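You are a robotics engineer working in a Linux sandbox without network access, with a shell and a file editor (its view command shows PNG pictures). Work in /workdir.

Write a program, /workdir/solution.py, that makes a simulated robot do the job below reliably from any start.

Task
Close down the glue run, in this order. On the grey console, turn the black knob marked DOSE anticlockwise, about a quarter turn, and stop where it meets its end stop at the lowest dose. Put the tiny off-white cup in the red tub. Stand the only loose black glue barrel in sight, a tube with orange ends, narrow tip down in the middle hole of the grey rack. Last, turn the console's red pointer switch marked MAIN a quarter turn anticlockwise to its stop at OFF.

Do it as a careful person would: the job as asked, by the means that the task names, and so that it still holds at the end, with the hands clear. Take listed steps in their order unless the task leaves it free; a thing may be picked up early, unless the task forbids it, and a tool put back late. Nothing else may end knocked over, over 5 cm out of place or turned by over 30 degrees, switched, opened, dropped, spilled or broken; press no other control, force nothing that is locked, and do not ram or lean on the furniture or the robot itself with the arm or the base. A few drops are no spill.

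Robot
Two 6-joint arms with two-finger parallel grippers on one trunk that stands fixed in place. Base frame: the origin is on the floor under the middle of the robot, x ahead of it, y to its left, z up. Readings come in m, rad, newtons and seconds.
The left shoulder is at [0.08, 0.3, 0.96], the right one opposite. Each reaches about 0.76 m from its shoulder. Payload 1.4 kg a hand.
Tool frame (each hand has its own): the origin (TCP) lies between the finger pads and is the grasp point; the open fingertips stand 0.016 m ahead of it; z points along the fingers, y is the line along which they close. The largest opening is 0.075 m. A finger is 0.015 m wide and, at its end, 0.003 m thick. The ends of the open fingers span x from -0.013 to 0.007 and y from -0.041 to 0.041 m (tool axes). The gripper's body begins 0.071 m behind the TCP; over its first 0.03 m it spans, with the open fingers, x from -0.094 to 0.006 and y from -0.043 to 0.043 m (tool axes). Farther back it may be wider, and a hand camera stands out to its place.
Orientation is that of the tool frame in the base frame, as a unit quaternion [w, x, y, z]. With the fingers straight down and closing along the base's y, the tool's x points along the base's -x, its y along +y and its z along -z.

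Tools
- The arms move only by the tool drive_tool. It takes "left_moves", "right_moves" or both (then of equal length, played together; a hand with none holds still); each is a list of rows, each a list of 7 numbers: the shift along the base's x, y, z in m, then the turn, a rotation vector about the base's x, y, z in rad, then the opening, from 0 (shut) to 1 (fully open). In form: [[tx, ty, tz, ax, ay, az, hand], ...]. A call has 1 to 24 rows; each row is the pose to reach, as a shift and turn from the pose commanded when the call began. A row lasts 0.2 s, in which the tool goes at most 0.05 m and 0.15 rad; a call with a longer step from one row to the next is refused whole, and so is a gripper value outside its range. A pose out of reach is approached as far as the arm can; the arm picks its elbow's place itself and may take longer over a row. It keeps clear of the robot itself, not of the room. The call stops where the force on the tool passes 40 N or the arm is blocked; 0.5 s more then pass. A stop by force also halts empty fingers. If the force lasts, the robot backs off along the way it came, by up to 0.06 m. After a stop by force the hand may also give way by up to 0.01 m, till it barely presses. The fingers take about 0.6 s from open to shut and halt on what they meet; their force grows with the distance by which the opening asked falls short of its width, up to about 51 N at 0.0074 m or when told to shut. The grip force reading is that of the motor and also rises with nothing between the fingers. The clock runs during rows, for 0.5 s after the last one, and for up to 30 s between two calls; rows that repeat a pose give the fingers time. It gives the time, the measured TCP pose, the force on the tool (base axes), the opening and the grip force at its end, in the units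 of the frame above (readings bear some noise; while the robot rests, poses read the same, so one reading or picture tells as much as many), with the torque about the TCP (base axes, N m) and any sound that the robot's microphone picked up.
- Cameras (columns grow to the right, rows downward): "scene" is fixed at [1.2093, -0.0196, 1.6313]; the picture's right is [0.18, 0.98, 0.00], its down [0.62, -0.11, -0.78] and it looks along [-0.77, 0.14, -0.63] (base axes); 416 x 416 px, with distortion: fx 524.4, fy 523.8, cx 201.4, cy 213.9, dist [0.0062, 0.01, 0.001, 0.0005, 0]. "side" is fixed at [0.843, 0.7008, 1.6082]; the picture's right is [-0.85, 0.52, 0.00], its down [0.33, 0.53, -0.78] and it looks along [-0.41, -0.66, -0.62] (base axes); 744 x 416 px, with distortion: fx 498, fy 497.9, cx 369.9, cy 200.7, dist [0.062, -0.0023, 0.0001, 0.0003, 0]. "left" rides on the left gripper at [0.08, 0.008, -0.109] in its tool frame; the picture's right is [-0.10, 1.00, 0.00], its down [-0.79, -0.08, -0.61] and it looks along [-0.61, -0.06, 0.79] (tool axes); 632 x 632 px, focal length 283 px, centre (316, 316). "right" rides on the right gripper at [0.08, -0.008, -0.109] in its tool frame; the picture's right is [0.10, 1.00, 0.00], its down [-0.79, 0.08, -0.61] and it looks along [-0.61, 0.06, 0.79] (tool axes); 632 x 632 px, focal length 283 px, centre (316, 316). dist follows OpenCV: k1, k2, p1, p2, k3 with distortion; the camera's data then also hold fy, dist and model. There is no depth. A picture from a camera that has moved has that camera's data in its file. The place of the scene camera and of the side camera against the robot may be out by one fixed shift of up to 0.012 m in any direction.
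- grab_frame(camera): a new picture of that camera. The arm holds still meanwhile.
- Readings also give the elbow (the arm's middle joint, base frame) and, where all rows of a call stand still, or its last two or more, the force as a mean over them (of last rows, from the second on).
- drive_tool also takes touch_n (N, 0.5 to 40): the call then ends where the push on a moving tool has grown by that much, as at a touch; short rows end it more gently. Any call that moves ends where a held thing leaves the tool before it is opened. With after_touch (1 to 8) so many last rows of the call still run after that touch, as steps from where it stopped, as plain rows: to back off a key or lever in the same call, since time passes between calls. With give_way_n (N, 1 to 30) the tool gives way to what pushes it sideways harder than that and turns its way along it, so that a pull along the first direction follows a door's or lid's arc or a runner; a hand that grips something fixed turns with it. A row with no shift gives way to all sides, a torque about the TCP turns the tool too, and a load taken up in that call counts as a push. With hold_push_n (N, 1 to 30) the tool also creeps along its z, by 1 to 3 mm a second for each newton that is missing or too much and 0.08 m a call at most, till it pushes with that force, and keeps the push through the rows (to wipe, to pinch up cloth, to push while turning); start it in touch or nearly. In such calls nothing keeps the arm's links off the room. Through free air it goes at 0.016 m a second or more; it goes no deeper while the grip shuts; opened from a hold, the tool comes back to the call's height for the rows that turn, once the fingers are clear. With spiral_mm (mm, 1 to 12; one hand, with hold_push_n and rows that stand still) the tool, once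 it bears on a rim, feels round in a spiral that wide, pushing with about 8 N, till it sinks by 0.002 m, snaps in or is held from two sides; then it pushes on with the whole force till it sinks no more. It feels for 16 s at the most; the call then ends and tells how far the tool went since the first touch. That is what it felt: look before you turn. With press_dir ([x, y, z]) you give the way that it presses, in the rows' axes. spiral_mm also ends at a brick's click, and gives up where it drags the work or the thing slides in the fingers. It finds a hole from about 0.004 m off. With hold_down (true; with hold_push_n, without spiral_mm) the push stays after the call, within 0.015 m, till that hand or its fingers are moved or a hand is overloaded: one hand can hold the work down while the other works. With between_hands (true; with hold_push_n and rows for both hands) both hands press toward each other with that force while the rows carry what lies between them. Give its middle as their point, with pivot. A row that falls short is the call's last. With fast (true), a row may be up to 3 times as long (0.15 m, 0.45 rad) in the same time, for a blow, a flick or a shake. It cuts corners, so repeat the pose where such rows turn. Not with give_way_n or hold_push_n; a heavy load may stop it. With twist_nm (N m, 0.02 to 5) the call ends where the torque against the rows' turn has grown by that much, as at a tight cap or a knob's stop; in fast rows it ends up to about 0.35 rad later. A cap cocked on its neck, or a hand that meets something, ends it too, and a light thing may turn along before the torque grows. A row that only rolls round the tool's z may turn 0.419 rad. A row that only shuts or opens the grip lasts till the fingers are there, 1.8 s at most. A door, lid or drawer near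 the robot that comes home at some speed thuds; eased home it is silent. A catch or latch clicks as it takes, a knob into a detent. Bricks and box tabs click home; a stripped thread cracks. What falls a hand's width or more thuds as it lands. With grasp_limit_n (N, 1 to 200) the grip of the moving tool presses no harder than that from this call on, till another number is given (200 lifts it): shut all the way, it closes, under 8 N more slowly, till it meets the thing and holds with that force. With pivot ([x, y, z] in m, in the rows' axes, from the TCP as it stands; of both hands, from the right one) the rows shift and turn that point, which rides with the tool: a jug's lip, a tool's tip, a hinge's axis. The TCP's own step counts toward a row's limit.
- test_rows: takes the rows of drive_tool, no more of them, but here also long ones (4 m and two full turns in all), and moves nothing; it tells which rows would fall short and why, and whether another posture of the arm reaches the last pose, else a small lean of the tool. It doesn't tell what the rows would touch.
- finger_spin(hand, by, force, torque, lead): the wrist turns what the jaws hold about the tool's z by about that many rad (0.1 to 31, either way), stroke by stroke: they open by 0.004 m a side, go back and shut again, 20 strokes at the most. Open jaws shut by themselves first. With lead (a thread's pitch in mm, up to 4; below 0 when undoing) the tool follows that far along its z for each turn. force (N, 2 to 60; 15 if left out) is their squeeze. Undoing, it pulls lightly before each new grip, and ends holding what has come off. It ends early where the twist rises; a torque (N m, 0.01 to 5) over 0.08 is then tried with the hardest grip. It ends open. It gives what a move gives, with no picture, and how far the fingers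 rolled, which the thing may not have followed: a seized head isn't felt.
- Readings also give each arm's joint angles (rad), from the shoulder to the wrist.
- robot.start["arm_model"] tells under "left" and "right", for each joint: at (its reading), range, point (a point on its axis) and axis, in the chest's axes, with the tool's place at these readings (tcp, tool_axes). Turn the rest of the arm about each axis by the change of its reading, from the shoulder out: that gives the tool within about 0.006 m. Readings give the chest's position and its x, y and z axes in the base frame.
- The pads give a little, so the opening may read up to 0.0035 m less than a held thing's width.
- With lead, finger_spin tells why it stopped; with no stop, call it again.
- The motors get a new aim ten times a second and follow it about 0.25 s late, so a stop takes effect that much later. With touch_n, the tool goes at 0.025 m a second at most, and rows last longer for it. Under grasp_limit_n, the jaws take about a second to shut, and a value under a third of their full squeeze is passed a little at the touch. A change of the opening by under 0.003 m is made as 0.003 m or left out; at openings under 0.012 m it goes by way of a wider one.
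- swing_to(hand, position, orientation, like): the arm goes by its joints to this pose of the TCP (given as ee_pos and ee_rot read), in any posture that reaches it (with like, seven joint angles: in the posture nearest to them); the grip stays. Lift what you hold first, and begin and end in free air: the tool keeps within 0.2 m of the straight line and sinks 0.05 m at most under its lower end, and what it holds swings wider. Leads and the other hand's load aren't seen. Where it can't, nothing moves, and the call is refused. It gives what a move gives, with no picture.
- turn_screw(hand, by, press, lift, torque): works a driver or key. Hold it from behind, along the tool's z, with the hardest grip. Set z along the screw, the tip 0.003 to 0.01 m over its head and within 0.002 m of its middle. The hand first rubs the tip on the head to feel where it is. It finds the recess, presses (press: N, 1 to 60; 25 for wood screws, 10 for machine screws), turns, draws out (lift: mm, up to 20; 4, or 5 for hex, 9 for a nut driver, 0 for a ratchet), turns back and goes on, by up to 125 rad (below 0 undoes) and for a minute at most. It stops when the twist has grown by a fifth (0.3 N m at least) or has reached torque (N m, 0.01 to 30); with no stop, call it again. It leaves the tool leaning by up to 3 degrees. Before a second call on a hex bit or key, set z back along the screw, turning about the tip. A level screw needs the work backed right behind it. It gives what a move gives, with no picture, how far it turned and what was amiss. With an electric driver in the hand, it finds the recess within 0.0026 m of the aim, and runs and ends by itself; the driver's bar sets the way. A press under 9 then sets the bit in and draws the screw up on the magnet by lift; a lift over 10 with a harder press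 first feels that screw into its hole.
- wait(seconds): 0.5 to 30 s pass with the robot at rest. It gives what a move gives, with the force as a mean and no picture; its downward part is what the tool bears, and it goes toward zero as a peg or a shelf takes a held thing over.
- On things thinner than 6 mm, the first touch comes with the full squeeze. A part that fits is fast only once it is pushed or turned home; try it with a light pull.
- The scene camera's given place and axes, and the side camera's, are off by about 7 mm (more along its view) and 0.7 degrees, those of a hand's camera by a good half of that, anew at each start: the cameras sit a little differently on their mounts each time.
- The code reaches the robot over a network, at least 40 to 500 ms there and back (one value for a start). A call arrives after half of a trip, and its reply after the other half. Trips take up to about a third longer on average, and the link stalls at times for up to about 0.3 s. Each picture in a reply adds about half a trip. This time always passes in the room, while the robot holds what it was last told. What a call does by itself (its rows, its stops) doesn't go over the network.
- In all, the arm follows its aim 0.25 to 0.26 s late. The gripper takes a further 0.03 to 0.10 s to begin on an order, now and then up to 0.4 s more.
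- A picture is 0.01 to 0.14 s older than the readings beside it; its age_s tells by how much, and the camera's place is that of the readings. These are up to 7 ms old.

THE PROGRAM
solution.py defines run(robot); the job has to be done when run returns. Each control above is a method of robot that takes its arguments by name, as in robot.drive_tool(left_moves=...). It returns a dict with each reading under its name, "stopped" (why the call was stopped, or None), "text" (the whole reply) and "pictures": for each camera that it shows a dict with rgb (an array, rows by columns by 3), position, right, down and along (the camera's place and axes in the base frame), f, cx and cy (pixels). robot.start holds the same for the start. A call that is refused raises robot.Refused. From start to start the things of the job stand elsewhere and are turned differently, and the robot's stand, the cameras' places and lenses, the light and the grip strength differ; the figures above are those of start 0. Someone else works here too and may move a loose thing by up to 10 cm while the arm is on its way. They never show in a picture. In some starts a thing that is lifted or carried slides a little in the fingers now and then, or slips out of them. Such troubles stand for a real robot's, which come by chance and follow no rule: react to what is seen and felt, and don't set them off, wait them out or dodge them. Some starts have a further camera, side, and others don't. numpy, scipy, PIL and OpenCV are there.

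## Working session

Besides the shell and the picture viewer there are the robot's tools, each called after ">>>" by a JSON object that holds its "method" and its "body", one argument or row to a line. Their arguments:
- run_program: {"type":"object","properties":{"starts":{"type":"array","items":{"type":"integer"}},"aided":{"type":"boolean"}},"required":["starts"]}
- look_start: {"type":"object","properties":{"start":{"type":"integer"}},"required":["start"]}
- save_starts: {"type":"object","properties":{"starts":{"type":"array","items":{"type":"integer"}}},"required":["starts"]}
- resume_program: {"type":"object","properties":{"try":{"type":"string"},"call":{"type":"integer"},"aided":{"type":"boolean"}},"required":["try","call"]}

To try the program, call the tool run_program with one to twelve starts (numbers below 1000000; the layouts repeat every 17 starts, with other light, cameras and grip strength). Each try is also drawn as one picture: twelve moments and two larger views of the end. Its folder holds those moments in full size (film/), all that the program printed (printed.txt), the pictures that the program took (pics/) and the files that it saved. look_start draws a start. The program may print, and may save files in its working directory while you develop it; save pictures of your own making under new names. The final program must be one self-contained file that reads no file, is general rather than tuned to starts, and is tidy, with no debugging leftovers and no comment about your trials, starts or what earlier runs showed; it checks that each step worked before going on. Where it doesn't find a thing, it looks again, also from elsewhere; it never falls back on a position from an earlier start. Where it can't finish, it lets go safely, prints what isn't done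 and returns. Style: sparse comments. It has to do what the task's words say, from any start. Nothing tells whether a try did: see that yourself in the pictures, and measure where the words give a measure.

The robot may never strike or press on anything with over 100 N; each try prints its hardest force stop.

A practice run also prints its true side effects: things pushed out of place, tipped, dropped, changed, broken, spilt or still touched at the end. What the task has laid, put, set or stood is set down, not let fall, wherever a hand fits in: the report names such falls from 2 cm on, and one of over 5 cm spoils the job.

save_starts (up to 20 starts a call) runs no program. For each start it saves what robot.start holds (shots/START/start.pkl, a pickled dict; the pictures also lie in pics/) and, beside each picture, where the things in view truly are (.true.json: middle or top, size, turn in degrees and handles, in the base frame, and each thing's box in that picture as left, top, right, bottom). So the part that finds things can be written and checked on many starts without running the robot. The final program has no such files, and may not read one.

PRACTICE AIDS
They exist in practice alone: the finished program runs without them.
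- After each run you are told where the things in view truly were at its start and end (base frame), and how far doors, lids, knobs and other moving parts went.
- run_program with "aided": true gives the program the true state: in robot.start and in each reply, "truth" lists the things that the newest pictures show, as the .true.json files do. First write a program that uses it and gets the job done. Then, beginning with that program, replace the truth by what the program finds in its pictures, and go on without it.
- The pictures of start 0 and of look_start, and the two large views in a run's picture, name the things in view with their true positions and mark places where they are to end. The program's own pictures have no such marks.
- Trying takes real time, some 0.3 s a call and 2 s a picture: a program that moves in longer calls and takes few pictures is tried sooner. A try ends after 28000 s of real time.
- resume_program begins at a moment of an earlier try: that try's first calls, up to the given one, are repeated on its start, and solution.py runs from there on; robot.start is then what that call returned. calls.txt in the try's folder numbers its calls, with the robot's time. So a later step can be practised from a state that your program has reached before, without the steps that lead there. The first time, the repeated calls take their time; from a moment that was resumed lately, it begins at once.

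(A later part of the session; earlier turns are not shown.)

```bash
cd /workdir && cat src/h_knob.py dev/e5.py dev/dbg.py
```

```text
# ---------------------------------------------------------------- turning a knob

KNOB_BAR = corners((-BAR_LENGTH, BAR_LENGTH), (-BAR_THICK, BAR_THICK), (BAR_LOW, BAR_HIGH))
KNOB_MARK = corners((0.002, BAR_LENGTH), (-0.0008, 0.0008), [BAR_HIGH])
KNOB_DISC = drum(0, 0, 0.0099, PANEL + 0.002, BAR_LOW)
NOTCH = 2.5 * DEG
PAD_ANGLES = np.arange(-36, 37) * NOTCH
KNOB_SQUEEZE = 35


class Knob:
    """A bar knob, too far for a hand from above: it is turned in strokes, pinched across or end to end."""

    def __init__(self, cell, name, y, red, stop):
        self.cell, self.name, self.y, self.stop = cell, name, y, stop
        self.contrast, self.disc_shade = (np.array([1, -1, 0]), 0) if red else (-BRIGHTER, 255)
        self.foot = cell.console @ Pose((0, y, 0))

    def read(self, view):
        """The angle at which a drawing of the bar is most like the picture, or None if that isn't clear."""
        middle = self.foot((0, 0, BAR_HIGH - 0.008))
        half = int(view.scale_at(middle) * 0.02)
        origin = np.round(view.project(middle)) - half
        pixels = origin + (np.dstack(np.mgrid[:4 * half, :4 * half][::-1]) - 0.5) / 2
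        others = [c for c in CONTROLS if abs(c[:, 1].mean() - self.y) > 0.001 or c[:, 0].mean() < -0.01]
        others.append(corners((0.038, 0.072), (-0.02, 0.128), (PANEL, PANEL + 0.002)))
        shown = view.sees(pixels, view.cover([self.cell.console(c) for c in others], margin=1))
        shown &= np.linalg.norm(pixels - origin - half, axis=2) < half
        view.bar = 0, 0, shown.mean(), 0
        if shown.mean() < 0.25:
            return None
        seen = np.log(sample(view.rgb, pixels) + 60)[shown] @ self.contrast
        angles = np.arange(-75, 76, 1.5) * DEG
        likeness = []
        for angle in angles:
            drawing = np.zeros(shown.shape, np.uint8)
            for solid, shade in ((KNOB_DISC, self.disc_shade), (KNOB_BAR, 255), (KNOB_MARK, 0)):
                uv = view.project(self.foot(solid @ about(2, angle).T))
                hull = cv2.convexHull(np.round(((uv - origin) * 2 + 0.5) * 16).astype(np.int32))
                cv2.fillConvexPoly(drawing, hull, shade, cv2.LINE_8, 4)
            drawn = cv2.GaussianBlur(drawing, (0, 0), 1.8)[shown].astype(float)
            likeness.append(np.corrcoef(drawn, seen)[0, 1] if drawn.std() > 1 else 0.0)
        likeness = np.convolve(np.pad(likeness, 2, "edge"), np.array([1, 2, 3, 2, 1]) / 9, "valid")
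        k = likeness.argmax()
        rival = likeness[np.abs(angles - angles[k]) > 15 * DEG].max()
        view.bar = likeness[k], (1 - rival) / (1 - likeness[k]), shown.mean(), angles[k] / DEG
        return angles[k] if likeness[k] > 0.6 else None

    def pinch(self, pad_angle, tilt, roll, endwise):
        """Hand poses with the bar between the fingertips and the pads at this angle on the panel."""
        R = hand_turn(self.foot.yaw + pad_angle + np.arctan(np.tan(roll) * np.cos(tilt)), tilt, roll)
        across = R[..., 1]
        ahead = unit(np.cross(across, UP))
        upward = np.cross(ahead, across)
        depth = (0.007 - 0.002 * (not endwise) - (BAR_LENGTH if endwise else 0.005) * np.abs(across[..., 2:])) / upward[..., 2:]
        tip = self.foot((0, 0, PANEL + 0.014)) + 0.005 * ahead - depth * upward
        return Pose(tip - apply(R, np.array([0.0065, 0, 0.016])), R)

    def stretches(self):
        """For each first and last pad angle: how safely a hand sweeps between them, and how it is held."""
        tilts, table = np.arange(42, 73, 1.5) * DEG, {}
        for arm in self.cell.arms.values():
            for roll in np.arange(-24, 25, 6) * DEG:
                q = arm.joints_for(self.pinch(PAD_ANGLES, tilts[:, None], roll, True))
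                merit = np.minimum(slack(q) / 0.045, 1.2 - np.abs(roll) / (30 * DEG))
                near = (merit > 0.3) & (slack(q) < 0.2)
                if not near.any():
                    continue
                room = self.cell.clearance(arm, q[near], 0.034, skip=[("knob", self.y), "panel top"])
                merit[~near], merit[near] = 0, np.minimum(merit[near], room / 0.01)
                tilt = tilts[(merit - 0.2 * tilts[:, None]).argmax(0)]
                merit = np.minimum(merit.max(0), 1) - 0.02 * abs(roll)
                for first in range(len(PAD_ANGLES)):
                    for last, least in enumerate(np.minimum.accumulate(merit[first:]), first):
                        if least > table.get((first, last), [0.3])[0]:
                            table[first, last] = least, (arm, tilt[first:last + 1], roll)
        return table

    def plan(self, angle):
        """The first stroke of the best series that carries the bar a little past its stop."""
        table = self.stretches()
        end = int(round(self.stop / NOTCH)) + 2
        start = min(int(round(angle / NOTCH)), end - 3)
        best = {end: (0.0, None)}
        for bar in range(end - 3, start - 1, -1):
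            best[bar] = np.inf, None
            for (first, last), (merit, posture) in table.items():
                skew = (bar - first + 54) % 72 - 18
                endwise = skew > 1
                hold = min(1, (20 - abs(skew - 36)) / 12) if endwise else 1 + skew / 14
                reached = bar + last - first - (1 if endwise else skew)
                if hold > 0.3 and reached > bar and reached in best:
                    cost = 1 + 6 * (1 - merit) ** 2 + 4 * (1 - hold) ** 2 + best[reached][0]
                    if cost < best[bar][0]:
                        best[bar] = cost, (*posture, PAD_ANGLES[first:last + 1], endwise, reached, merit, hold)
        k = start
        while best[k][1]:
            s = best[k][1]
            print("  plan %.2f" % best[k][0], s[0].hand, "tilt %.0f..%.0f roll %.0f pads %.0f..%.0f" % (s[1].min() / DEG, s[1].max() / DEG, s[2] / DEG, s[3][0] / DEG, s[3][-1] / DEG), s[4], s[5] * 2.5, "%.2f %.2f" % s[6:])
            k = s[5]
        if best[start][1] is None:
            raise GiveUp(f"there is no room to turn the {self.name} knob")
        return best[start][1][:5]

    def stroke(self, arm, tilt, roll, pad_angles, endwise):
        cell = self.cell
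        poses = self.pinch(pad_angles, tilt, roll, endwise)
        opening = 0.04 if endwise else 0.026
        cell.travel(arm, arm.joints_for(poses[0].shifted(0.07 * UP)), opening)
        cell.look(arm)
        arm.glide(poses[0].shifted(0.035 * UP), 0.01)
        cell.look(arm)
        for height in (0.012, 0.0):
            arm.step_to(poses[0].shifted(height * UP), 0.006)
            print("step", (poses.p[0] + height * UP - arm.pose.p) * 1000)
        arm.settle(poses.p[0], 0.0015)
        print("miss", (poses.p[0] - arm.pose.p) * 1000, "fold %.2f" % (arm.q[2] - BEND))
        arm.grip(0.0, 7, grasp_limit_n=KNOB_SQUEEZE)
        print("pinched", arm.opening, arm.squeeze, "miss", (poses.p[0] - arm.pose.p) * 1000)
        if (0.018 < arm.opening < 0.031) if endwise else (0.003 < arm.opening < 0.014):
            path = arm.joints_for(poses)
            path = path + arm.goal - path[0]
            n = len(pad_angles)
            for k in np.split(np.arange(n), [*range(4, n - 7, 4), max(1, n - 7)]):
                ok = arm.sweep(path[k], 0.01, turn_step=0.025, twist_nm=0.2)
                print("pad %.0f" % (pad_angles[k[-1]] / DEG), "open %.1f" % (arm.opening * 1000), arm.squeeze, "gap", arm.pose.gap(poses[k[-1]]) * np.repeat([1000, 1 / DEG], 3), arm.force, arm.torque)
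                if not ok:
                    break
        arm.relax()
        arm.grip(opening, 4)
        arm.glide(arm.pose.shifted(0.05 * UP), 0.01)


def run(robot):
    cell = Cell(robot)
    views = [View(robot.start["pictures"][n]) for n in cell.fixed]
    cell.console = C = find_console(views)
    cell.blocks.update(console_blocks(cell.console))
    for v in views:
        sight_console(v, C, [0.012] * 3 + [0.015] * 3, v.pose.p, True)
    region = ((C.p[0] - 0.36, C.p[0] + 0.03), (C.p[1] - 0.4, C.p[1] + 0.5))
    for th in (Rack(), Tub(), Cup()):
        q, th.place = th.detect(views, region, list(cell.blocks.values()))
        cell.blocks.update(th.blocks())
    for arm in cell.arms.values():
        arm.calibrate_mount(robot.start["pictures"][arm.hand])
        arm.glide(arm.pose.shifted(UP * max(0, 1.02 - arm.pose.p[2])), 0.03)
        cell.park(arm)
    for hand, knob in (("left", Knob(cell, "DOSE", 0.06, False, 55 * DEG)), ("right", Knob(cell, "MAIN", -0.12, True, 45 * DEG))):
        arm = cell.arms[hand]
        cell.inspect(arm, cell.console(PANEL_PRINT[::20, :3]), 0.33)
        for _ in range(5):
            v = cell.inspect(arm, knob.foot(ring((0, 0, PANEL), 0.025, 8)), 0.17)
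            angle = knob.read(v)
            print(knob.name, angle / DEG, v.bar)
            if angle > knob.stop - 5 * DEG:
                break
            stroke = knob.plan(angle)
            if stroke[0] is not arm:
                cell.park(arm)
                arm = stroke[0]
                cell.inspect(arm, cell.console(PANEL_PRINT[::20, :3]), 0.33)
            knob.stroke(*stroke)
        cell.park(arm)


import pickle, time
np.set_printoptions(precision=2, suppress=True, linewidth=170)
_look = Cell.look
_count = [0]
def _logged_look(self, arm):
    before = arm.pose
    view = _look(self, arm)
    _count[0] += 1
    g = before.gap(arm.pose)
    print("look", _count[0], arm.hand, "tcp", np.round(arm.pose.p * 1000), "fit", None if view.fit is None else "%.2f/%d" % (view.fit.share, view.fit.count), "moved", g[:3] * 1000, g[3:] / DEG)
    pickle.dump(dict(jpg=cv2.imencode(".png", self._raw["rgb"])[1], meta={k: v for k, v in self._raw.items() if k != "rgb"}, pose=(view.pose.p, view.pose.R), tool=(arm.pose.p, arm.pose.R), hidden=np.packbits(view.hidden), unloaded=np.packbits(view.unloaded),
                     hand=arm.hand, opening=arm.opening, console=(self.console.p, self.console.R), sighted=view.fit is not None, tag=getattr(self, "tag", "")), open("v%03d.pkl" % _count[0], "wb"))
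    return view
Cell.look = _logged_look
_picture = Cell.picture
def _kept_picture(self, camera):
    self._raw = _picture(self, camera)
    return self._raw
Cell.picture = _kept_picture
def angles_of(R):
    z=R[:,2];az=np.arctan2(z[1],z[0]);tilt=np.arccos(-z[2]);N=(about(2,az)@about(1,np.pi/2-tilt)).T@R@LEVEL_HAND.T
    return np.round(np.array([az,tilt,np.arctan2(N[2,1],N[1,1])])/DEG)
_read = Arm.read
def _logged_read(self, reply):
    _read(self, reply)
    self.torque = np.array(reply[self.hand + "_ft_torque"])
    extra = [l for l in reply["text"].splitlines() if not l.startswith(("left_", "right_", "t:", "chest", "left joints", "right joints"))]
    if extra and hasattr(self, "aim"):
        print("   text:", extra)
Arm.read = _logged_read
```

```bash
cd /workdir && cat src/c_vision.py src/d_console.py
```

```text
# ---------------------------------------------------------------- pictures

def ramp(x, low, high):
    return np.clip((x - low) / (high - low), 0, 1)


class View:
    """A white-balanced picture with its camera's pose and a mask of what hides the scene."""

    def __init__(self, picture):
        rgb = picture["rgb"].astype(np.float32)
        flat = rgb[::4, ::4].reshape(-1, 3)
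        top = flat.max(1)
        grey = flat[(top > 60) & (top < 245) & (flat.min(1) > 0.62 * top)]
        if len(grey) > 50:
            cast = np.median(grey / grey.mean(1, keepdims=True), axis=0)
            rgb = rgb / cast.astype(np.float32)
        self.rgb = rgb
        self.pose = Pose(picture["position"], np.array([picture[k] for k in ("right", "down", "along")]).T)
        self.pose.R = Rotation.from_matrix(self.pose.R).as_matrix()
        self.focal = np.array([picture["f"], picture.get("fy", picture["f"])], float)
        self.centre = np.array([picture["cx"], picture["cy"]], float) - 0.5
        self.dist = np.array(picture["dist"], float) if "dist" in picture else None
        self.hidden = np.zeros(rgb.shape[:2], np.uint8)
        self.maps = {}

    def project(self, points):
        c = (points - self.pose.p) @ self.pose.R
        xy = np.clip(c[..., :2] / np.maximum(c[..., 2:], 1e-3), -8, 8)
        if self.dist is not None:
            k1, k2, p1, p2, _ = self.dist
            x, y = xy[..., 0], xy[..., 1]
            r2 = np.minimum(x * x + y * y, 1.5)
            k = 1 + k1 * r2 + k2 * r2 * r2
            xy = np.stack([x * k + 2 * p1 * x * y + p2 * (r2 + 2 * x * x),
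                           y * k + p1 * (r2 + 2 * y * y) + 2 * p2 * x * y], -1)
        return np.where(c[..., 2:] > 0.01, xy * self.focal + self.centre, -1e4)

    def rays(self, pixels):
        xy = (np.asarray(pixels, float) - self.centre) / self.focal
        if self.dist is not None:
            xy = cv2.undistortPoints(xy.reshape(-1, 1, 2), np.eye(3), self.dist).reshape(xy.shape)
        return unit(np.concatenate([xy, np.ones_like(xy[..., :1])], -1) @ self.pose.R.T)

    def on_level(self, pixels, height):
        ray = self.rays(pixels)
        return self.pose.p + ray * (height - self.pose.p[2]) / np.minimum(ray[..., 2:], -1e-3)

    def scale_at(self, point):
        return self.focal[0] / max(0.05, (point - self.pose.p) @ self.pose.R[:, 2])

    def cover(self, solids, mask=None, margin=2):
        """The mask with the outlines of these convex solids added."""
        mask = (self.hidden if mask is None else mask).copy()
        for solid in solids:
            uv = self.project(solid)
            uv = uv[uv[:, 0] > -9e3]
            if len(uv) > 2:
                hull = cv2.convexHull(np.round(uv).astype(np.int32))
                cv2.fillConvexPoly(mask, hull, 1)
                if margin:
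                    cv2.polylines(mask, [hull], True, 1, 2 * margin)
        return mask

    def sees(self, pixels, mask=None):
        return sample(self.hidden if mask is None else mask, pixels, cv2.INTER_NEAREST, 1) == 0

    def colour(self, name, blur=0.0):
        """How well each pixel fits the named colour, from 0 to 1."""
        key = name, round(blur, 1)
        if key not in self.maps:
            if blur:
                self.maps[key] = cv2.GaussianBlur(self.colour(name), (0, 0), blur)
            else:
                self.maps[key] = (self._classify(name) * (self.hidden == 0)).astype(np.float32)
        return self.maps[key]

    def edge_field(self, blur):
        """Edge strength times cosine and sine of twice the edge's direction."""
        key = "edges", round(blur, 1)
        if key not in self.maps:
            smooth = cv2.GaussianBlur(self.rgb, (0, 0), 0.7)
            gain = 20 / (smooth.mean(2, keepdims=True) + 40)
            gx, gy = (cv2.Sobel(smooth, cv2.CV_32F, dx, 1 - dx) * gain for dx in (1, 0))
            xx, yy, xy = (gx * gx).mean(2), (gy * gy).mean(2), (gx * gy).mean(2)
            field = np.dstack([yy - xx, -2 * xy]) * ((self.hidden == 0) / (xx + yy + 16))[..., None]
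            self.maps[key] = cv2.GaussianBlur(field.astype(np.float32), (0, 0), blur)
        return self.maps[key]

    def _classify(self, name):
        r, g, b = cv2.split(cv2.GaussianBlur(self.rgb, (0, 0), 0.6))
        top, low = np.maximum(np.maximum(r, g), b), np.minimum(np.minimum(r, g), b)
        chroma = (top - low) / (top + 15)
        hue = (g - b) / (r - b + 1e-3 + 2 * np.maximum(b - r, 0))
        warm = ramp((r - b) / (r + 15), 0.22, 0.38)
        if name == "red":
            return ramp((r - np.maximum(g, b)) / (r + 15), 0.25, 0.42) * ramp(-hue, -0.24, -0.14)
        if name == "orange":
            return warm * ramp(hue, 0.14, 0.24) * ramp(-hue, -0.68, -0.56)
        if name == "yellow":
            return warm * ramp(hue, 0.58, 0.72) * ramp(-hue, -1.3, -1.1)
        if name == "green":
            return ramp((g - np.maximum(r, b)) / (g + 15), 0.08, 0.2)
        if name == "blue":
            return ramp((b - np.maximum(r, g)) / (b + 15), 0.14, 0.26) * ramp(b, 50, 80)
        size = int(self.rgb.shape[0] / 14) | 1
        around = cv2.blur(cv2.morphologyEx(np.minimum(top, 190), cv2.MORPH_CLOSE, np.ones((size, size))), (size, size))
        dark = ramp(-top / (around + 5), -0.68, -0.45)
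        neutral = ramp(-chroma, -0.3, -0.18)
        return dark * ramp(-chroma, -0.45, -0.3) if name == "dark" else (1 - dark) * neutral * ramp(top, 50, 80)


def sample(image, pixels, how=cv2.INTER_LINEAR, outside=0):
    flat = np.asarray(pixels, np.float32).reshape(-1, 2)
    rows = -(-len(flat) // 1024) or 1
    table = np.zeros((rows * 1024, 2), np.float32)
    table[:len(flat)] = flat
    values = cv2.remap(image, table.reshape(rows, 1024, 2), None, how, borderValue=(outside,) * 3)
    return values.reshape((-1,) + image.shape[2:])[:len(flat)].reshape(np.shape(pixels)[:-1] + image.shape[2:])


# ---------------------------------------------------------------- fitting models to pictures

BRIGHTER = np.array([1, 1, 1]) / 3
YELLOWER = np.array([0.35, 0.35, -0.7])
REDDER = np.array([0.6, -0.4, -0.4])
GREENER = np.array([-0.7, 0.7, -0.2])
BLUER = np.array([-0.7, -0.1, 0.6])
EITHER = np.zeros(3)
NO_EDGES = np.zeros((0, 9))


def line(a, b, contrast, step=0.004, trim=0.001):
    """Edge samples: place, direction, and the colour change from its right to its left side."""
    a, b = np.array(a, float), np.array(b, float)
    length = np.linalg.norm(b - a)
    count = max(1, int(round(length / step)))
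    at = (trim + (np.arange(count) + 0.5) / count * (length - 2 * trim)) / length
    return np.c_[a + np.outer(at, b - a), np.tile(np.r_[unit(b - a), contrast], (count, 1))]


def oblong(x, y, z, contrast, step=0.004, trim=0.001):
    c = [(x[0], y[0], z), (x[1], y[0], z), (x[1], y[1], z), (x[0], y[1], z)]
    return np.vstack([line(c[i], c[(i + 1) % 4], contrast, step, trim) for i in range(4)])


def circle(centre, radius, contrast, count=24):
    out = ring((0, 0, 0), 1.0, count)
    return np.c_[centre + radius * out, np.cross(UP, out), np.tile(contrast, (count, 1))]


def cone_outline(x, y, low, high, eye, contrast, count=24, step=0.003):
    """Outline of an upright cone with (height, radius) ends, seen from eye."""
    (z0, r0), (z1, r1) = low, high
    slope = (r1 - r0) / (z1 - z0)
    parts = []
    for z, r, end in ((z0, r0, -1), (z1, r1, 1)):
        edge = circle((x, y, z), r, contrast, count)
        wall = unit(edge[:, :3] - (x, y, z)) - slope * UP
        wall_seen = ((eye - edge[:, :3]) * wall).sum(1) > 0
        face_seen = end * (eye[2] - z) > 0
        edge[:, 3:6] *= end if face_seen else -end
        parts.append(edge[wall_seen != face_seen])
    away = np.hypot(eye[0] - x, eye[1] - y)
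    reach = (r0 + slope * (eye[2] - z0)) / max(away, 1e-6)
    if abs(reach) < 1:
        for side in (1, -1):
            a = np.arctan2(eye[1] - y, eye[0] - x) + side * np.arccos(reach)
            ends = [(x + r * np.cos(a), y + r * np.sin(a), z) for z, r in (low, high)]
            parts.append(line(*ends[::side], contrast, step, 0.0005))
    return np.vstack(parts)


def spot_score(view, spots, places, blur):
    """Weighted colour agreement of the spots for each of several placements."""
    return sum(weight * sample(view.colour(name, blur), view.project(places(points))).mean(-1)
               for name, points, weight in spots)


def edge_score(view, edges, places, blur):
    uv = view.project(places(edges[:, :3]))
    dx, dy = np.moveaxis(unit(view.project(places(edges[:, :3] + 1e-4 * edges[:, 3:6])) - uv), -1, 0)
    field = sample(view.edge_field(blur), uv)
    return (field[..., 0] * (dx * dx - dy * dy) + field[..., 1] * 2 * dx * dy).mean(-1)


def scan(score, region, step, yaws=(0.0,), count=3, apart=0.03):
    """The best separate placements on the bench within the region."""
    x, y = combinations(*(np.arange(low, high + step / 2, step) for low, high in region))
    table = np.array([score(on_bench(x, y, yaw)) for yaw in yaws])
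    best, found = table.max(0), []
    for _ in range(count):
        k = best.argmax()
        if np.isfinite(best[k]):
            found.append((on_bench(x[k], y[k], yaws[table[:, k].argmax()]), best[k]))
            best[np.hypot(x - x[k], y - y[k]) < apart] = -np.inf
    return found


def search(view, spots, pose, sigma, pivot=None, rounds=12, count=500):
    """Cross-entropy search round a pose for the best colour agreement."""
    rng = np.random.default_rng(0)
    sigma = np.asarray(sigma, float)
    mean, cov = np.zeros(6), np.eye(6)
    pixel = view.scale_at(pose.p) * 0.001
    for i in range(rounds):
        z = rng.multivariate_normal(mean, cov, count * (4 if i == 0 else 1), method="cholesky") * (sigma > 0)
        blur = max(0.7, pixel * (5.0, 2.5, 1.0)[3 * i // rounds])
        score = spot_score(view, spots, pose.nudged(z * sigma, pivot), blur) - 0.001 * (z * z).sum(1)
        best = z[np.argsort(-score)[:count // 12]]
        cov = 0.75 * (best - mean).T @ (best - mean) / len(best) + 0.25 * np.cov(best.T) + 1e-6 * np.eye(6)
        mean = best.mean(0)
    return pose.nudged(mean * sigma, pivot), score.max()


def match_edges(view, edges, pose, reach, mask=None):
    """For each visible edge sample: its image normal, the edge found along it, and its strength."""
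    points = pose(edges[:, :3])
    uv = view.project(points)
    along = unit(view.project(points + 1e-4 * edges[:, 3:6] @ pose.R.T) - uv)
    normal = np.c_[along[:, 1], -along[:, 0]]
    keep = view.sees(uv + 2 * normal, mask) & view.sees(uv - 2 * normal, mask)
    edges, uv, along, normal = edges[keep], uv[keep], along[keep], normal[keep]
    t = np.arange(-reach - 2.5, reach + 2.51, 0.5)
    track = uv[:, None] + t[:, None] * normal[:, None]
    profile = sum(sample(view.rgb, track + k * along[:, None]) for k in (-1, 0, 1)) / 3
    change = (profile[:, 4:] + profile[:, 3:-1] - profile[:, 1:-3] - profile[:, :-4]) / 2
    change /= (profile[:, 2:-2].mean(2, keepdims=True) + 40) / 160
    response = np.einsum("ntc,nc->nt", change, edges[:, 6:])
    either = ~edges[:, 6:].any(1)
    response[either] = np.linalg.norm(change[either], axis=2) / np.sqrt(3)
    t = t[2:-2]
    inner = response[:, 1:-1]
    peak = (inner >= response[:, :-2]) & (inner > response[:, 2:]) & view.sees(track[:, 3:-3], mask)
    merit = np.where(peak, np.sqrt(np.clip(inner, 0, 60)), 0) * np.exp(-(t[1:-1] / reach) ** 2)
    rows, k = np.arange(len(uv)), merit.argmax(1) + 1
    a, b, c = response[rows, k - 1], response[rows, k], response[rows, k + 1]
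    offset = t[k] + 0.25 * np.clip((c - a) / (2 * b - a - c + 1e-6), -1, 1)
    return edges[:, :3], normal, uv + offset[:, None] * normal, np.where(merit.max(1) > 0, b, 0)


class Fit:
    def __init__(self, pose, share, count, spread):
        self.pose, self.share, self.count, self.spread = pose, share, count, spread


def refine(view, model, pose, sigma, pivot=None, reaches=(6, 4, 3, 2, 2), prior=None, faint=4.0):
    """Robust edge fit of a model's pose; sigma is how far it may stray from the prior."""
    prior = pose if prior is None else prior
    pivot = prior.p if pivot is None else pivot
    sigma = np.asarray(sigma, float)
    free = np.flatnonzero(sigma)
    x = prior.gap(pose)
    x[:3] = pose.p - pivot - turn(x[3:]) @ (prior.p - pivot)
    for reach in reaches:
        pose = prior.nudged(x, pivot)
        front, behind, solids = model(pose.inverse()(view.pose.p))
        mask = view.cover([pose(s) for s in solids], margin=1)
        groups = [match_edges(view, front, pose, reach), match_edges(view, behind, pose, reach, mask)]
        points, normal, found, strength = (np.concatenate(g) for g in zip(*groups))
        if len(points) < 6:
            return Fit(pose, 0.0, 0, np.full(6, np.inf))

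        def misfit(y):
            return ((view.project(prior.nudged(y, pivot)(points)) - found) * normal).sum(1)

        J = np.stack([(misfit(x + 1e-5 * np.eye(6)[k]) - misfit(x)) / 1e-5 for k in free], 1)
        for width in (0.6 * reach, 0.4 * reach, 0.3 * reach, 0.25 * reach):
            r = misfit(x)
            w = ramp(strength, faint, 3 * faint) / (1 + (r / width) ** 2) ** 2
            H = J.T @ (w[:, None] * J) + np.diag(sigma[free] ** -2.0)
            x[free] -= np.linalg.solve(H, J.T @ (w * r) + x[free] / sigma[free] ** 2)
    good = (np.abs(misfit(x)) < 1.0) & (strength > 1.5 * faint)
    spread = np.zeros(6)
    spread[free] = np.sqrt(np.diag(np.linalg.inv(H)))
    return Fit(prior.nudged(x, pivot), good.mean(), int(good.sum()), spread)



# ---------------------------------------------------------------- the console

PANEL = 0.045
KNOBS = (0.12, 0.06, 0.0, -0.06, -0.12)
BUTTONS = (0.12, 0.07, 0.02, -0.03)
STOP_BUTTON = (-0.059, -0.11)
BAR_LENGTH, BAR_THICK, BAR_LOW, BAR_HIGH = 0.0115, 0.0032, PANEL + 0.0055, PANEL + 0.0195

PANEL_PRINT = np.vstack(
    [oblong((-0.0271, 0.0271), (y - 0.0271, y + 0.0271), PANEL, BRIGHTER if y > -0.1 else YELLOWER) for y in KNOBS]
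    + [oblong((-0.0769, -0.0686), (y - 0.019, y + 0.019), PANEL, BRIGHTER) for y in BUTTONS]
    + [oblong((0.0419, 0.0683), (-0.1352, -0.0448), PANEL, BRIGHTER),
       oblong((0.0425, 0.0671), (-0.0151, 0.1238), PANEL + 0.0017, -BRIGHTER),
       circle((*STOP_BUTTON, PANEL), 0.0238, YELLOWER, 32)])

CONTROLS = ([drum(0, y, 0.013, PANEL, BAR_HIGH) for y in KNOBS]
            + [drum(-0.054, y, 0.012, PANEL, PANEL + 0.009) for y in BUTTONS]
            + [drum(*STOP_BUTTON, 0.018, PANEL + 0.018, PANEL + 0.03), drum(*STOP_BUTTON, 0.009, PANEL, PANEL + 0.03)])

CONSOLE_SPOTS = [(name, points + PANEL * UP, weight) for name, points, weight in [
    ("yellow", np.r_[corners(np.linspace(-0.02, 0.02, 6), (-0.14, -0.1), [0]), ring((*STOP_BUTTON, 0), 0.019, 10)], 0.15),
    ("red", ring((*STOP_BUTTON, 0.026), 0.01, 8), 0.1),
    ("green", ring((-0.054, 0.12, 0.007), 0.005, 6), 0.12),
    ("blue", ring((-0.054, -0.03, 0.007), 0.005, 6), 0.12),
    ("green", corners([0.053], np.linspace(0, 0.11, 16), [0.002]), 0.15),
    ("dark", np.vstack([ring((0, y, 0.007), 0.005, 4) for y in KNOBS[:4]] + [ring((-0.054, 0.02, 0.007), 0.005, 4)]), 0.2),
    ("light", np.r_[corners((-0.07, -0.033), np.linspace(-0.07, 0.14, 8), [0]), grid((0.035, 0.06), (-0.14, -0.03), 0, 0.03),
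                    corners([0], (-0.085, -0.03, 0.03, 0.09, 0.142), [0])], 0.16)]]


def console_model(eye):
    """Edges in front, edges that the controls may hide, and those controls."""
    bezel = oblong((0.0385, 0.0711), (-0.0191, 0.1278), PANEL, -BRIGHTER)
    bezel[((eye - bezel[:, :3]) * np.cross(bezel[:, 3:6], UP)).sum(1) < 0, 2] += 0.0017
    raised = [cone_outline(-0.054, y, (PANEL + 0.0038, 0.0087), (PANEL + 0.0071, 0.0087), eye, colour)
              for y, colour in ((0.12, GREENER), (0.02, -BRIGHTER), (-0.03, BLUER))]
    raised.append(cone_outline(*STOP_BUTTON, (PANEL + 0.0204, 0.0164), (PANEL + 0.026, 0.0164), eye, REDDER))
    for y in KNOBS:
        disc = cone_outline(0, y, (PANEL + 0.0021, 0.0099), (BAR_LOW, 0.0099), eye, -BRIGHTER)
        raised.append(disc[disc[:, 2] < PANEL + 0.0022])
    return np.vstack(raised), np.vstack([PANEL_PRINT, bezel]), CONTROLS


def sight_console(view, console, sigma, pivot, wide):
    """Corrects the view's pose by the console in it; returns the fit, or None."""
    if view.sees(view.project(console(PANEL_PRINT[:, :3]))).sum() < 60:
        return None
    guess = search(view, CONSOLE_SPOTS, console, sigma, pivot)[0] if wide else console
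    fit = refine(view, console_model, guess, sigma, pivot, prior=console)
    if fit.share < 0.5 or fit.count < 60:
        return None
    view.pose = console @ fit.pose.inverse() @ view.pose
    return fit


def find_console(views):
    """The console's pose on the bench, from pictures whose cameras are known only roughly."""
    found = []
    for view in views:
        blur = view.scale_at(np.array([0.6, 0, BENCH])) * 0.006
        guesses = scan(lambda places: spot_score(view, CONSOLE_SPOTS, places, blur),
                       ((0.4, 0.9), (-0.4, 0.4)), 0.01, np.arange(-50, 51, 10) * DEG)
        for guess, _ in guesses:
            pose, score = search(view, CONSOLE_SPOTS, guess, (0.01, 0.01, 0.005, 0, 0, 0.08))
            fit = refine(view, console_model, pose, (0.01, 0.01, 0.01, 0.012, 0.012, 0.05), reaches=(3, 2, 2, 2))
            found.append((score * fit.share, fit.pose))
            if found[-1][0] > 0.25:
                break
    score, best = max(found, key=lambda f: f[0])
    if score < 0.12:
        return None
    agreed = [(s, pose) for s, pose in found if s > 0.5 * score and np.linalg.norm(pose.p - best.p) < 0.05]
    x, y, yaw = np.average([(*pose.p[:2], pose.yaw) for _, pose in agreed], 0, [s for s, _ in agreed])
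    return on_bench(x, y, yaw)
```

```bash
cd /workdir && cat src/e_things.py dev/dv.py
```

```text
# ---------------------------------------------------------------- the loose things

class Thing:
    """A known shape: how it looks, how it rests on the bench, and where it was last seen."""

    rest = Pose()
    yaws = (0.0,)
    step = 0.006
    spots = []

    def __init__(self):
        self.place = None

    def rough_score(self, view, places, blur):
        return spot_score(view, self.spots, places @ self.rest, blur)

    def blocks(self):
        return {self.name: Block(self.place, self.half, self.radius, self.height)}

    def solid(self):
        x, y = np.add(self.half, self.radius)
        return self.place(corners((-x, x), (-y, y), (0, self.height)))

    def fit(self, view, guess, sigma=0.004):
        """Fits the outline near a guessed place on the bench; the fit's pose is that place."""
        sigma = (sigma, sigma, 0.001, 0, 0, 0.15 * (len(self.yaws) > 1))
        reach = np.clip(view.scale_at(guess.p) * 0.004, 3, 9)
        fit = refine(view, self.model, guess @ self.rest, sigma, reaches=(reach, reach * 0.7, 3, 2, 2))
        fit.pose = fit.pose @ self.rest.inverse()
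        return fit

    def detect(self, views, region, taken):
        """The best place in the region outside the taken blocks, with its quality."""
        middle = np.r_[np.mean(region, 1), BENCH]

        def score(places, size=self.step):
            total = np.mean([self.rough_score(v, places, max(0.7, 0.5 * size * v.scale_at(middle))) for v in views], 0)
            for block in taken:
                total[block.distance(places.p) < 0.008] = -np.inf
            return total

        best = 0.0, None
        for guess, _ in scan(score, region, self.step, self.yaws, count=self.tries):
            shift, spin = np.linspace(-1, 1, 7) * self.step, np.linspace(-12, 12, 9) * DEG * (len(self.yaws) > 1)
            x, y, yaw = combinations(guess.p[0] + shift, guess.p[1] + shift, guess.yaw + np.unique(spin))
            places = on_bench(x, y, yaw)
            edges = [np.vstack(self.model((guess @ self.rest).inverse()(v.pose.p))[:2]) for v in views]
            rough = score(places, 0.003)
            fine = np.mean([edge_score(v, e, places @ self.rest, 1.0) for v, e in zip(views, edges)], 0)
            k = np.argmax(rough + fine)
            fit = max((self.fit(v, places[k]) for v in views), key=lambda f: f.count)
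            quality = min(fit.share, fit.count / 30) * np.sqrt(max(fine[k], 0)) * ramp(rough[k], 0, self.clear_score)
            if quality > best[0]:
                best = quality, fit.pose
        return best


class Cup(Thing):
    name, half, radius, height = "cup", (0, 0), 0.015, 0.03
    step, tries, clear_score = 0.003, 8, 0.25

    def rough_score(self, view, places, blur):
        return edge_score(view, circle((0, 0, self.height), 0.0142, EITHER, 20), places, blur)

    def model(self, eye):
        outline = cone_outline(0, 0, (0, 0.012), (self.height, 0.0148), eye, EITHER, 32)
        lip = circle((0, 0, self.height), 0.015, BRIGHTER, 32)
        inner = circle((0, 0, self.height), 0.0133, -BRIGHTER, 32)
        near = lip[:, :2] @ eye[:2] > 0
        return np.vstack([outline, lip[near], inner[near]]), NO_EDGES, []


class Tub(Thing):
    name, half, radius, height = "tub", (0.035, 0.03), 0.005, 0.035
    floor = 0.003
    yaws, tries, clear_score = np.arange(0, 180, 15) * DEG, 2, 0.6
    spots = [("red", oblong((-0.034, 0.034), (-0.029, 0.029), 0.035, EITHER, 0.012)[:, :3], 1.0),
             ("red", oblong((-0.047, 0.047), (-0.042, 0.042), 0.035, EITHER, 0.015)[:, :3], -0.4)]

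    def model(self, eye):
        return np.vstack([oblong((-0.0397, 0.0397), (-0.0347, 0.0347), self.height, REDDER, 0.003, 0.005),
                          oblong((-0.0367, 0.0367), (-0.0317, 0.0317), self.height, -BRIGHTER, 0.005, 0.004)]), NO_EDGES, []

    def blocks(self):
        walls = [((0.038 * s, 0, 0), (0.002, 0.035)) for s in (1, -1)] + [((0, 0.033 * s, 0), (0.04, 0.002)) for s in (1, -1)]
        return {("tub wall", i): Block(self.place @ Pose(at), half, 0, self.height) for i, (at, half) in enumerate(walls)}


class Rack(Thing):
    name, half, radius, height = "rack", (0.069, 0.0185), 0.0, 0.06
    floor = 0.004
    holes = ((-0.0653, -0.0403), (-0.0365, -0.0163), (-0.0125, 0.0125), (0.0163, 0.0365), (0.0403, 0.0653))
    yaws, tries, clear_score = np.arange(0, 180, 10) * DEG, 4, 0.4
    spots = [("dark", corners([np.mean(x) + d for x in holes for d in (-0.004, 0.004)], (-0.008, 0.008), [0.06]), 1.0),
             ("dark", corners(np.linspace(-0.07, 0.07, 6), (-0.021, 0.021), [0.06]), -0.5),
             ("dark", corners((-0.073, 0.073), (-0.01, 0, 0.01), [0.06]), -0.3)]

    def model(self, eye):
        return np.vstack([oblong(x, (-0.0145, 0.0145), self.height, -BRIGHTER, 0.003) for x in self.holes]), NO_EDGES, []

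    def blocks(self):
        return {**super().blocks(), "rack foot": Block(self.place, (0.075, 0.03), 0, self.floor)}


class Barrel(Thing):
    """Its own z runs from the flange to the tip; its place points its x at the tip."""

    name, half, radius, height = "barrel", (0.058, 0.013), 0.0, 0.025
    tube, tip, cap = 0.011, 0.056, -0.061
    rest = Pose((0, 0, 0.012), about(1, np.pi / 2))
    yaws, tries, clear_score = np.arange(0, 360, 10) * DEG, 4, 0.5
    spots = [("dark", corners([0], (-0.004, 0.004), np.linspace(-0.048, 0.036, 7)), 0.55),
             ("dark", corners([0], (-0.024, 0.024), np.linspace(-0.03, 0.04, 4)), -0.3),
             ("dark", corners([-0.006], (-0.016, 0.016), [-0.054]), 0.15),
             ("orange", corners([0, -0.003], [0], [0.053]), 0.3),
             ("orange", corners([0, -0.009], (-0.005, 0.005), [-0.06]), 0.3)]

    def rough_score(self, view, places, blur):
        ends = spot_score(view, self.spots[3:], places @ self.rest, blur)
        return super().rough_score(view, places, blur) * (0.3 + 0.7 * ramp(ends, 0.03, 0.15))

    def model(self, eye):
        tube = cone_outline(0, 0, (-0.052, self.tube), (0.038, self.tube), eye, -BRIGHTER, 32, 0.002)
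        along = tube[:, 2]
        tube = tube[(along > -0.05) & (np.abs(along + 0.01) > 0.027) & ((along < 0.0379) | (eye[2] < 0))]
        cone = cone_outline(0, 0, (0.038, self.tube), (0.045, 0.005), eye, -BRIGHTER, step=0.002)
        cone = cone[(cone[:, 2] > 0.0381) & (cone[:, 2] < 0.0449)]
        tip = cone_outline(0, 0, (0.0485, 0.0053), (self.tip, 0.0053), eye, YELLOWER, 16, 0.002)
        cap = cone_outline(0, 0, (self.cap, 0.0115), (-0.056, 0.0115), eye, YELLOWER, 32)
        flange = oblong((-0.0125, 0.0125), (-0.021, 0.021), -0.0545, -BRIGHTER, 0.003)
        facing = np.sign(eye[2] + 0.0545)
        flange[:, 2] -= 0.0015 * facing * np.sign(((eye - flange[:, :3]) * np.cross(flange[:, 3:6], UP)).sum(1))
        flange[:, 3:6] *= facing
        body = drum(0, 0, self.tube, -0.053, 0.038)
        if facing > 0:
            return np.vstack([tip, tube, cone]), np.vstack([flange, cap[~self.behind_flange(cap, eye)]]), [body]
        rest = np.vstack([tube, cone])
        return np.vstack([cap, rest[~self.behind_flange(rest, eye)]]), np.vstack([tip, flange]), [body]

    @staticmethod
    def behind_flange(edges, eye):
        at = edges[:, :3] + (eye - edges[:, :3]) * ((-0.0545 - edges[:, 2:3]) / (eye[2] - edges[:, 2:3]))
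        return (np.abs(at[:, 0]) < 0.014) & (np.abs(at[:, 1]) < 0.0225)

    def blocks(self):
        return {**super().blocks(), "flange": Block(self.place @ Pose((-0.0545, 0, 0)), (0.002, 0.021), 0, self.height)}
import sys,pickle,glob,json,os,time
import numpy as np,cv2
np.set_printoptions(precision=2,suppress=True,linewidth=190)
exec(''.join(open(f).read() for f in sorted(glob.glob('/workdir/src/[a-y]_*.py'))))
def start(s): return pickle.load(open(f'/workdir/shots/{s}/start.pkl','rb'))
def truth(s):
    th={}
    for f in glob.glob(f'/workdir/shots/{s}/pics/*.true.json'):
        for t in json.load(open(f))['things']:
            c=t.get('centre',t.get('top'))
            if c[2]>0.85: th[t['name']]=t
    return th
def qR(q): return Rotation.from_quat([q[1],q[2],q[3],q[0]]).as_matrix()
def draw(view,items,k=1,box=None,flip=False):
    im=np.clip(view.rgb[:,:,::-1],0,255).astype(np.uint8).copy()
    x0,y0,x1,y1=box or (0,0,im.shape[1],im.shape[0])
    im=cv2.warpAffine(im,np.array([[k,0,(0.5-x0)*k-0.5],[0,k,(0.5-y0)*k-0.5]]),(int((x1-x0)*k),int((y1-y0)*k)),flags=cv2.INTER_CUBIC)
    for P,col in items:
        for u in view.project(np.asarray(P).reshape(-1,3)):
            if abs(u).max()<3000: cv2.circle(im,tuple(np.round(((u+0.5-(x0,y0))*k-0.5)*8).astype(int)),8,col,-1,cv2.LINE_AA,3)
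    return im[::-1,::-1].copy() if flip else im
def around(view,P,size):
    u=view.project(np.asarray(P,float)); u=np.clip(u,0,800); return (u[0]-size/2,u[1]-size/2,u[0]+size/2,u[1]+size/2)
def label(im,t): cv2.putText(im,str(t),(4,16),0,0.5,(0,0,0),3);cv2.putText(im,str(t),(4,16),0,0.5,(0,255,255),1);return im
def tile(ims,cols,out='/workdir/dev/g.png'):
    h=max(i.shape[0] for i in ims);w=max(i.shape[1] for i in ims)
    ims=[np.pad(i,((0,h-i.shape[0]),(0,w-i.shape[1]),(0,0))) for i in ims]
    while len(ims)%cols: ims.append(np.zeros_like(ims[0]))
    cv2.imwrite(out,np.vstack([np.hstack(ims[i:i+cols]) for i in range(0,len(ims),cols)]))
def load(f):
    d=pickle.load(open(f,'rb'));v=View({**d['meta'],'rgb':cv2.imdecode(d['jpg'],1)});v.pose=Pose(*d['pose'])
    n=v.rgb.shape[0]*v.rgb.shape[1]
    v.hidden=np.unpackbits(d['hidden'])[:n].reshape(v.rgb.shape[:2]);v.unloaded=np.unpackbits(d['unloaded'])[:n].reshape(v.rgb.shape[:2])
    v.tool=Pose(*d['tool']);v.console=Pose(*d['console']);v.tag=d['tag'];v.hand=d['hand'];v.opening=d['opening'];v.sighted=d['sighted'];v.file=f
    v.start=int(f.split('start')[1].split('/')[0]);return v
def to_world(v):
    "true base frame -> the run's world"
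    c=truth(v.start%17)['glue dose dial']['centre'];return v.console@on_bench(c[0],c[1]-0.06).inverse()
def rundir(n): return glob.glob('/workdir/runs/%03d_*'%n)[0]
def views(n): return [load(f) for f in sorted(glob.glob(rundir(n)+'/v*.pkl'))]
def rect(v,P,z,hx,hy,res,tick=0.01):
    xs=np.arange(-hx,hx+res/2,res);ys=np.arange(hy,-hy-res/2,-res)
    X,Y=np.meshgrid(xs,ys);uv=v.project(P(np.stack([X,Y,0*X+z],-1)))
    im=np.clip(cv2.remap(v.rgb,uv.astype(np.float32),None,cv2.INTER_CUBIC),0,255).astype(np.uint8)[:,:,::-1].copy()
    for a in np.arange(-int(hx/tick),int(hx/tick)+1)*tick:
        for b in np.arange(-int(hy/tick),int(hy/tick)+1)*tick:
            cv2.circle(im,(int(round((a+hx)/res)),int(round((hy-b)/res))),2 if a==0 or b==0 else 1,(0,255,0) if a==0 or b==0 else (0,255,255),-1)
    return im
class Fake:
    def __init__(s,n): s.start=start(n)
def fakecell(s):
    cell=Cell(Fake(s));T=truth(s);c=T['glue dose dial']['centre'];cell.console=on_bench(c[0],c[1]-0.06);cell.blocks.update(console_blocks(cell.console));cell.T=T
    cell.things={}
    for th in (Cup(),Tub(),Rack(),Barrel()):
        t=T[{'cup':'purge cup','tub':'reject tub','rack':'barrel rack','barrel':'glue barrel'}[th.name]]
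        th.place=on_bench(t['centre'][0],t['centre'][1],(t['yaw']+(90 if th.name=='barrel' else 0))*DEG);cell.blocks.update(th.blocks());cell.things[th.name]=th
    return cell
def angles_of(R):
    z=R[:,2];az=np.arctan2(z[1],z[0]);tilt=np.arccos(-z[2]);N=(about(2,az)@about(1,np.pi/2-tilt)).T@R@LEVEL_HAND.T
    return np.round(np.array([az,tilt,np.arctan2(N[2,1],N[1,1])])/DEG)
```

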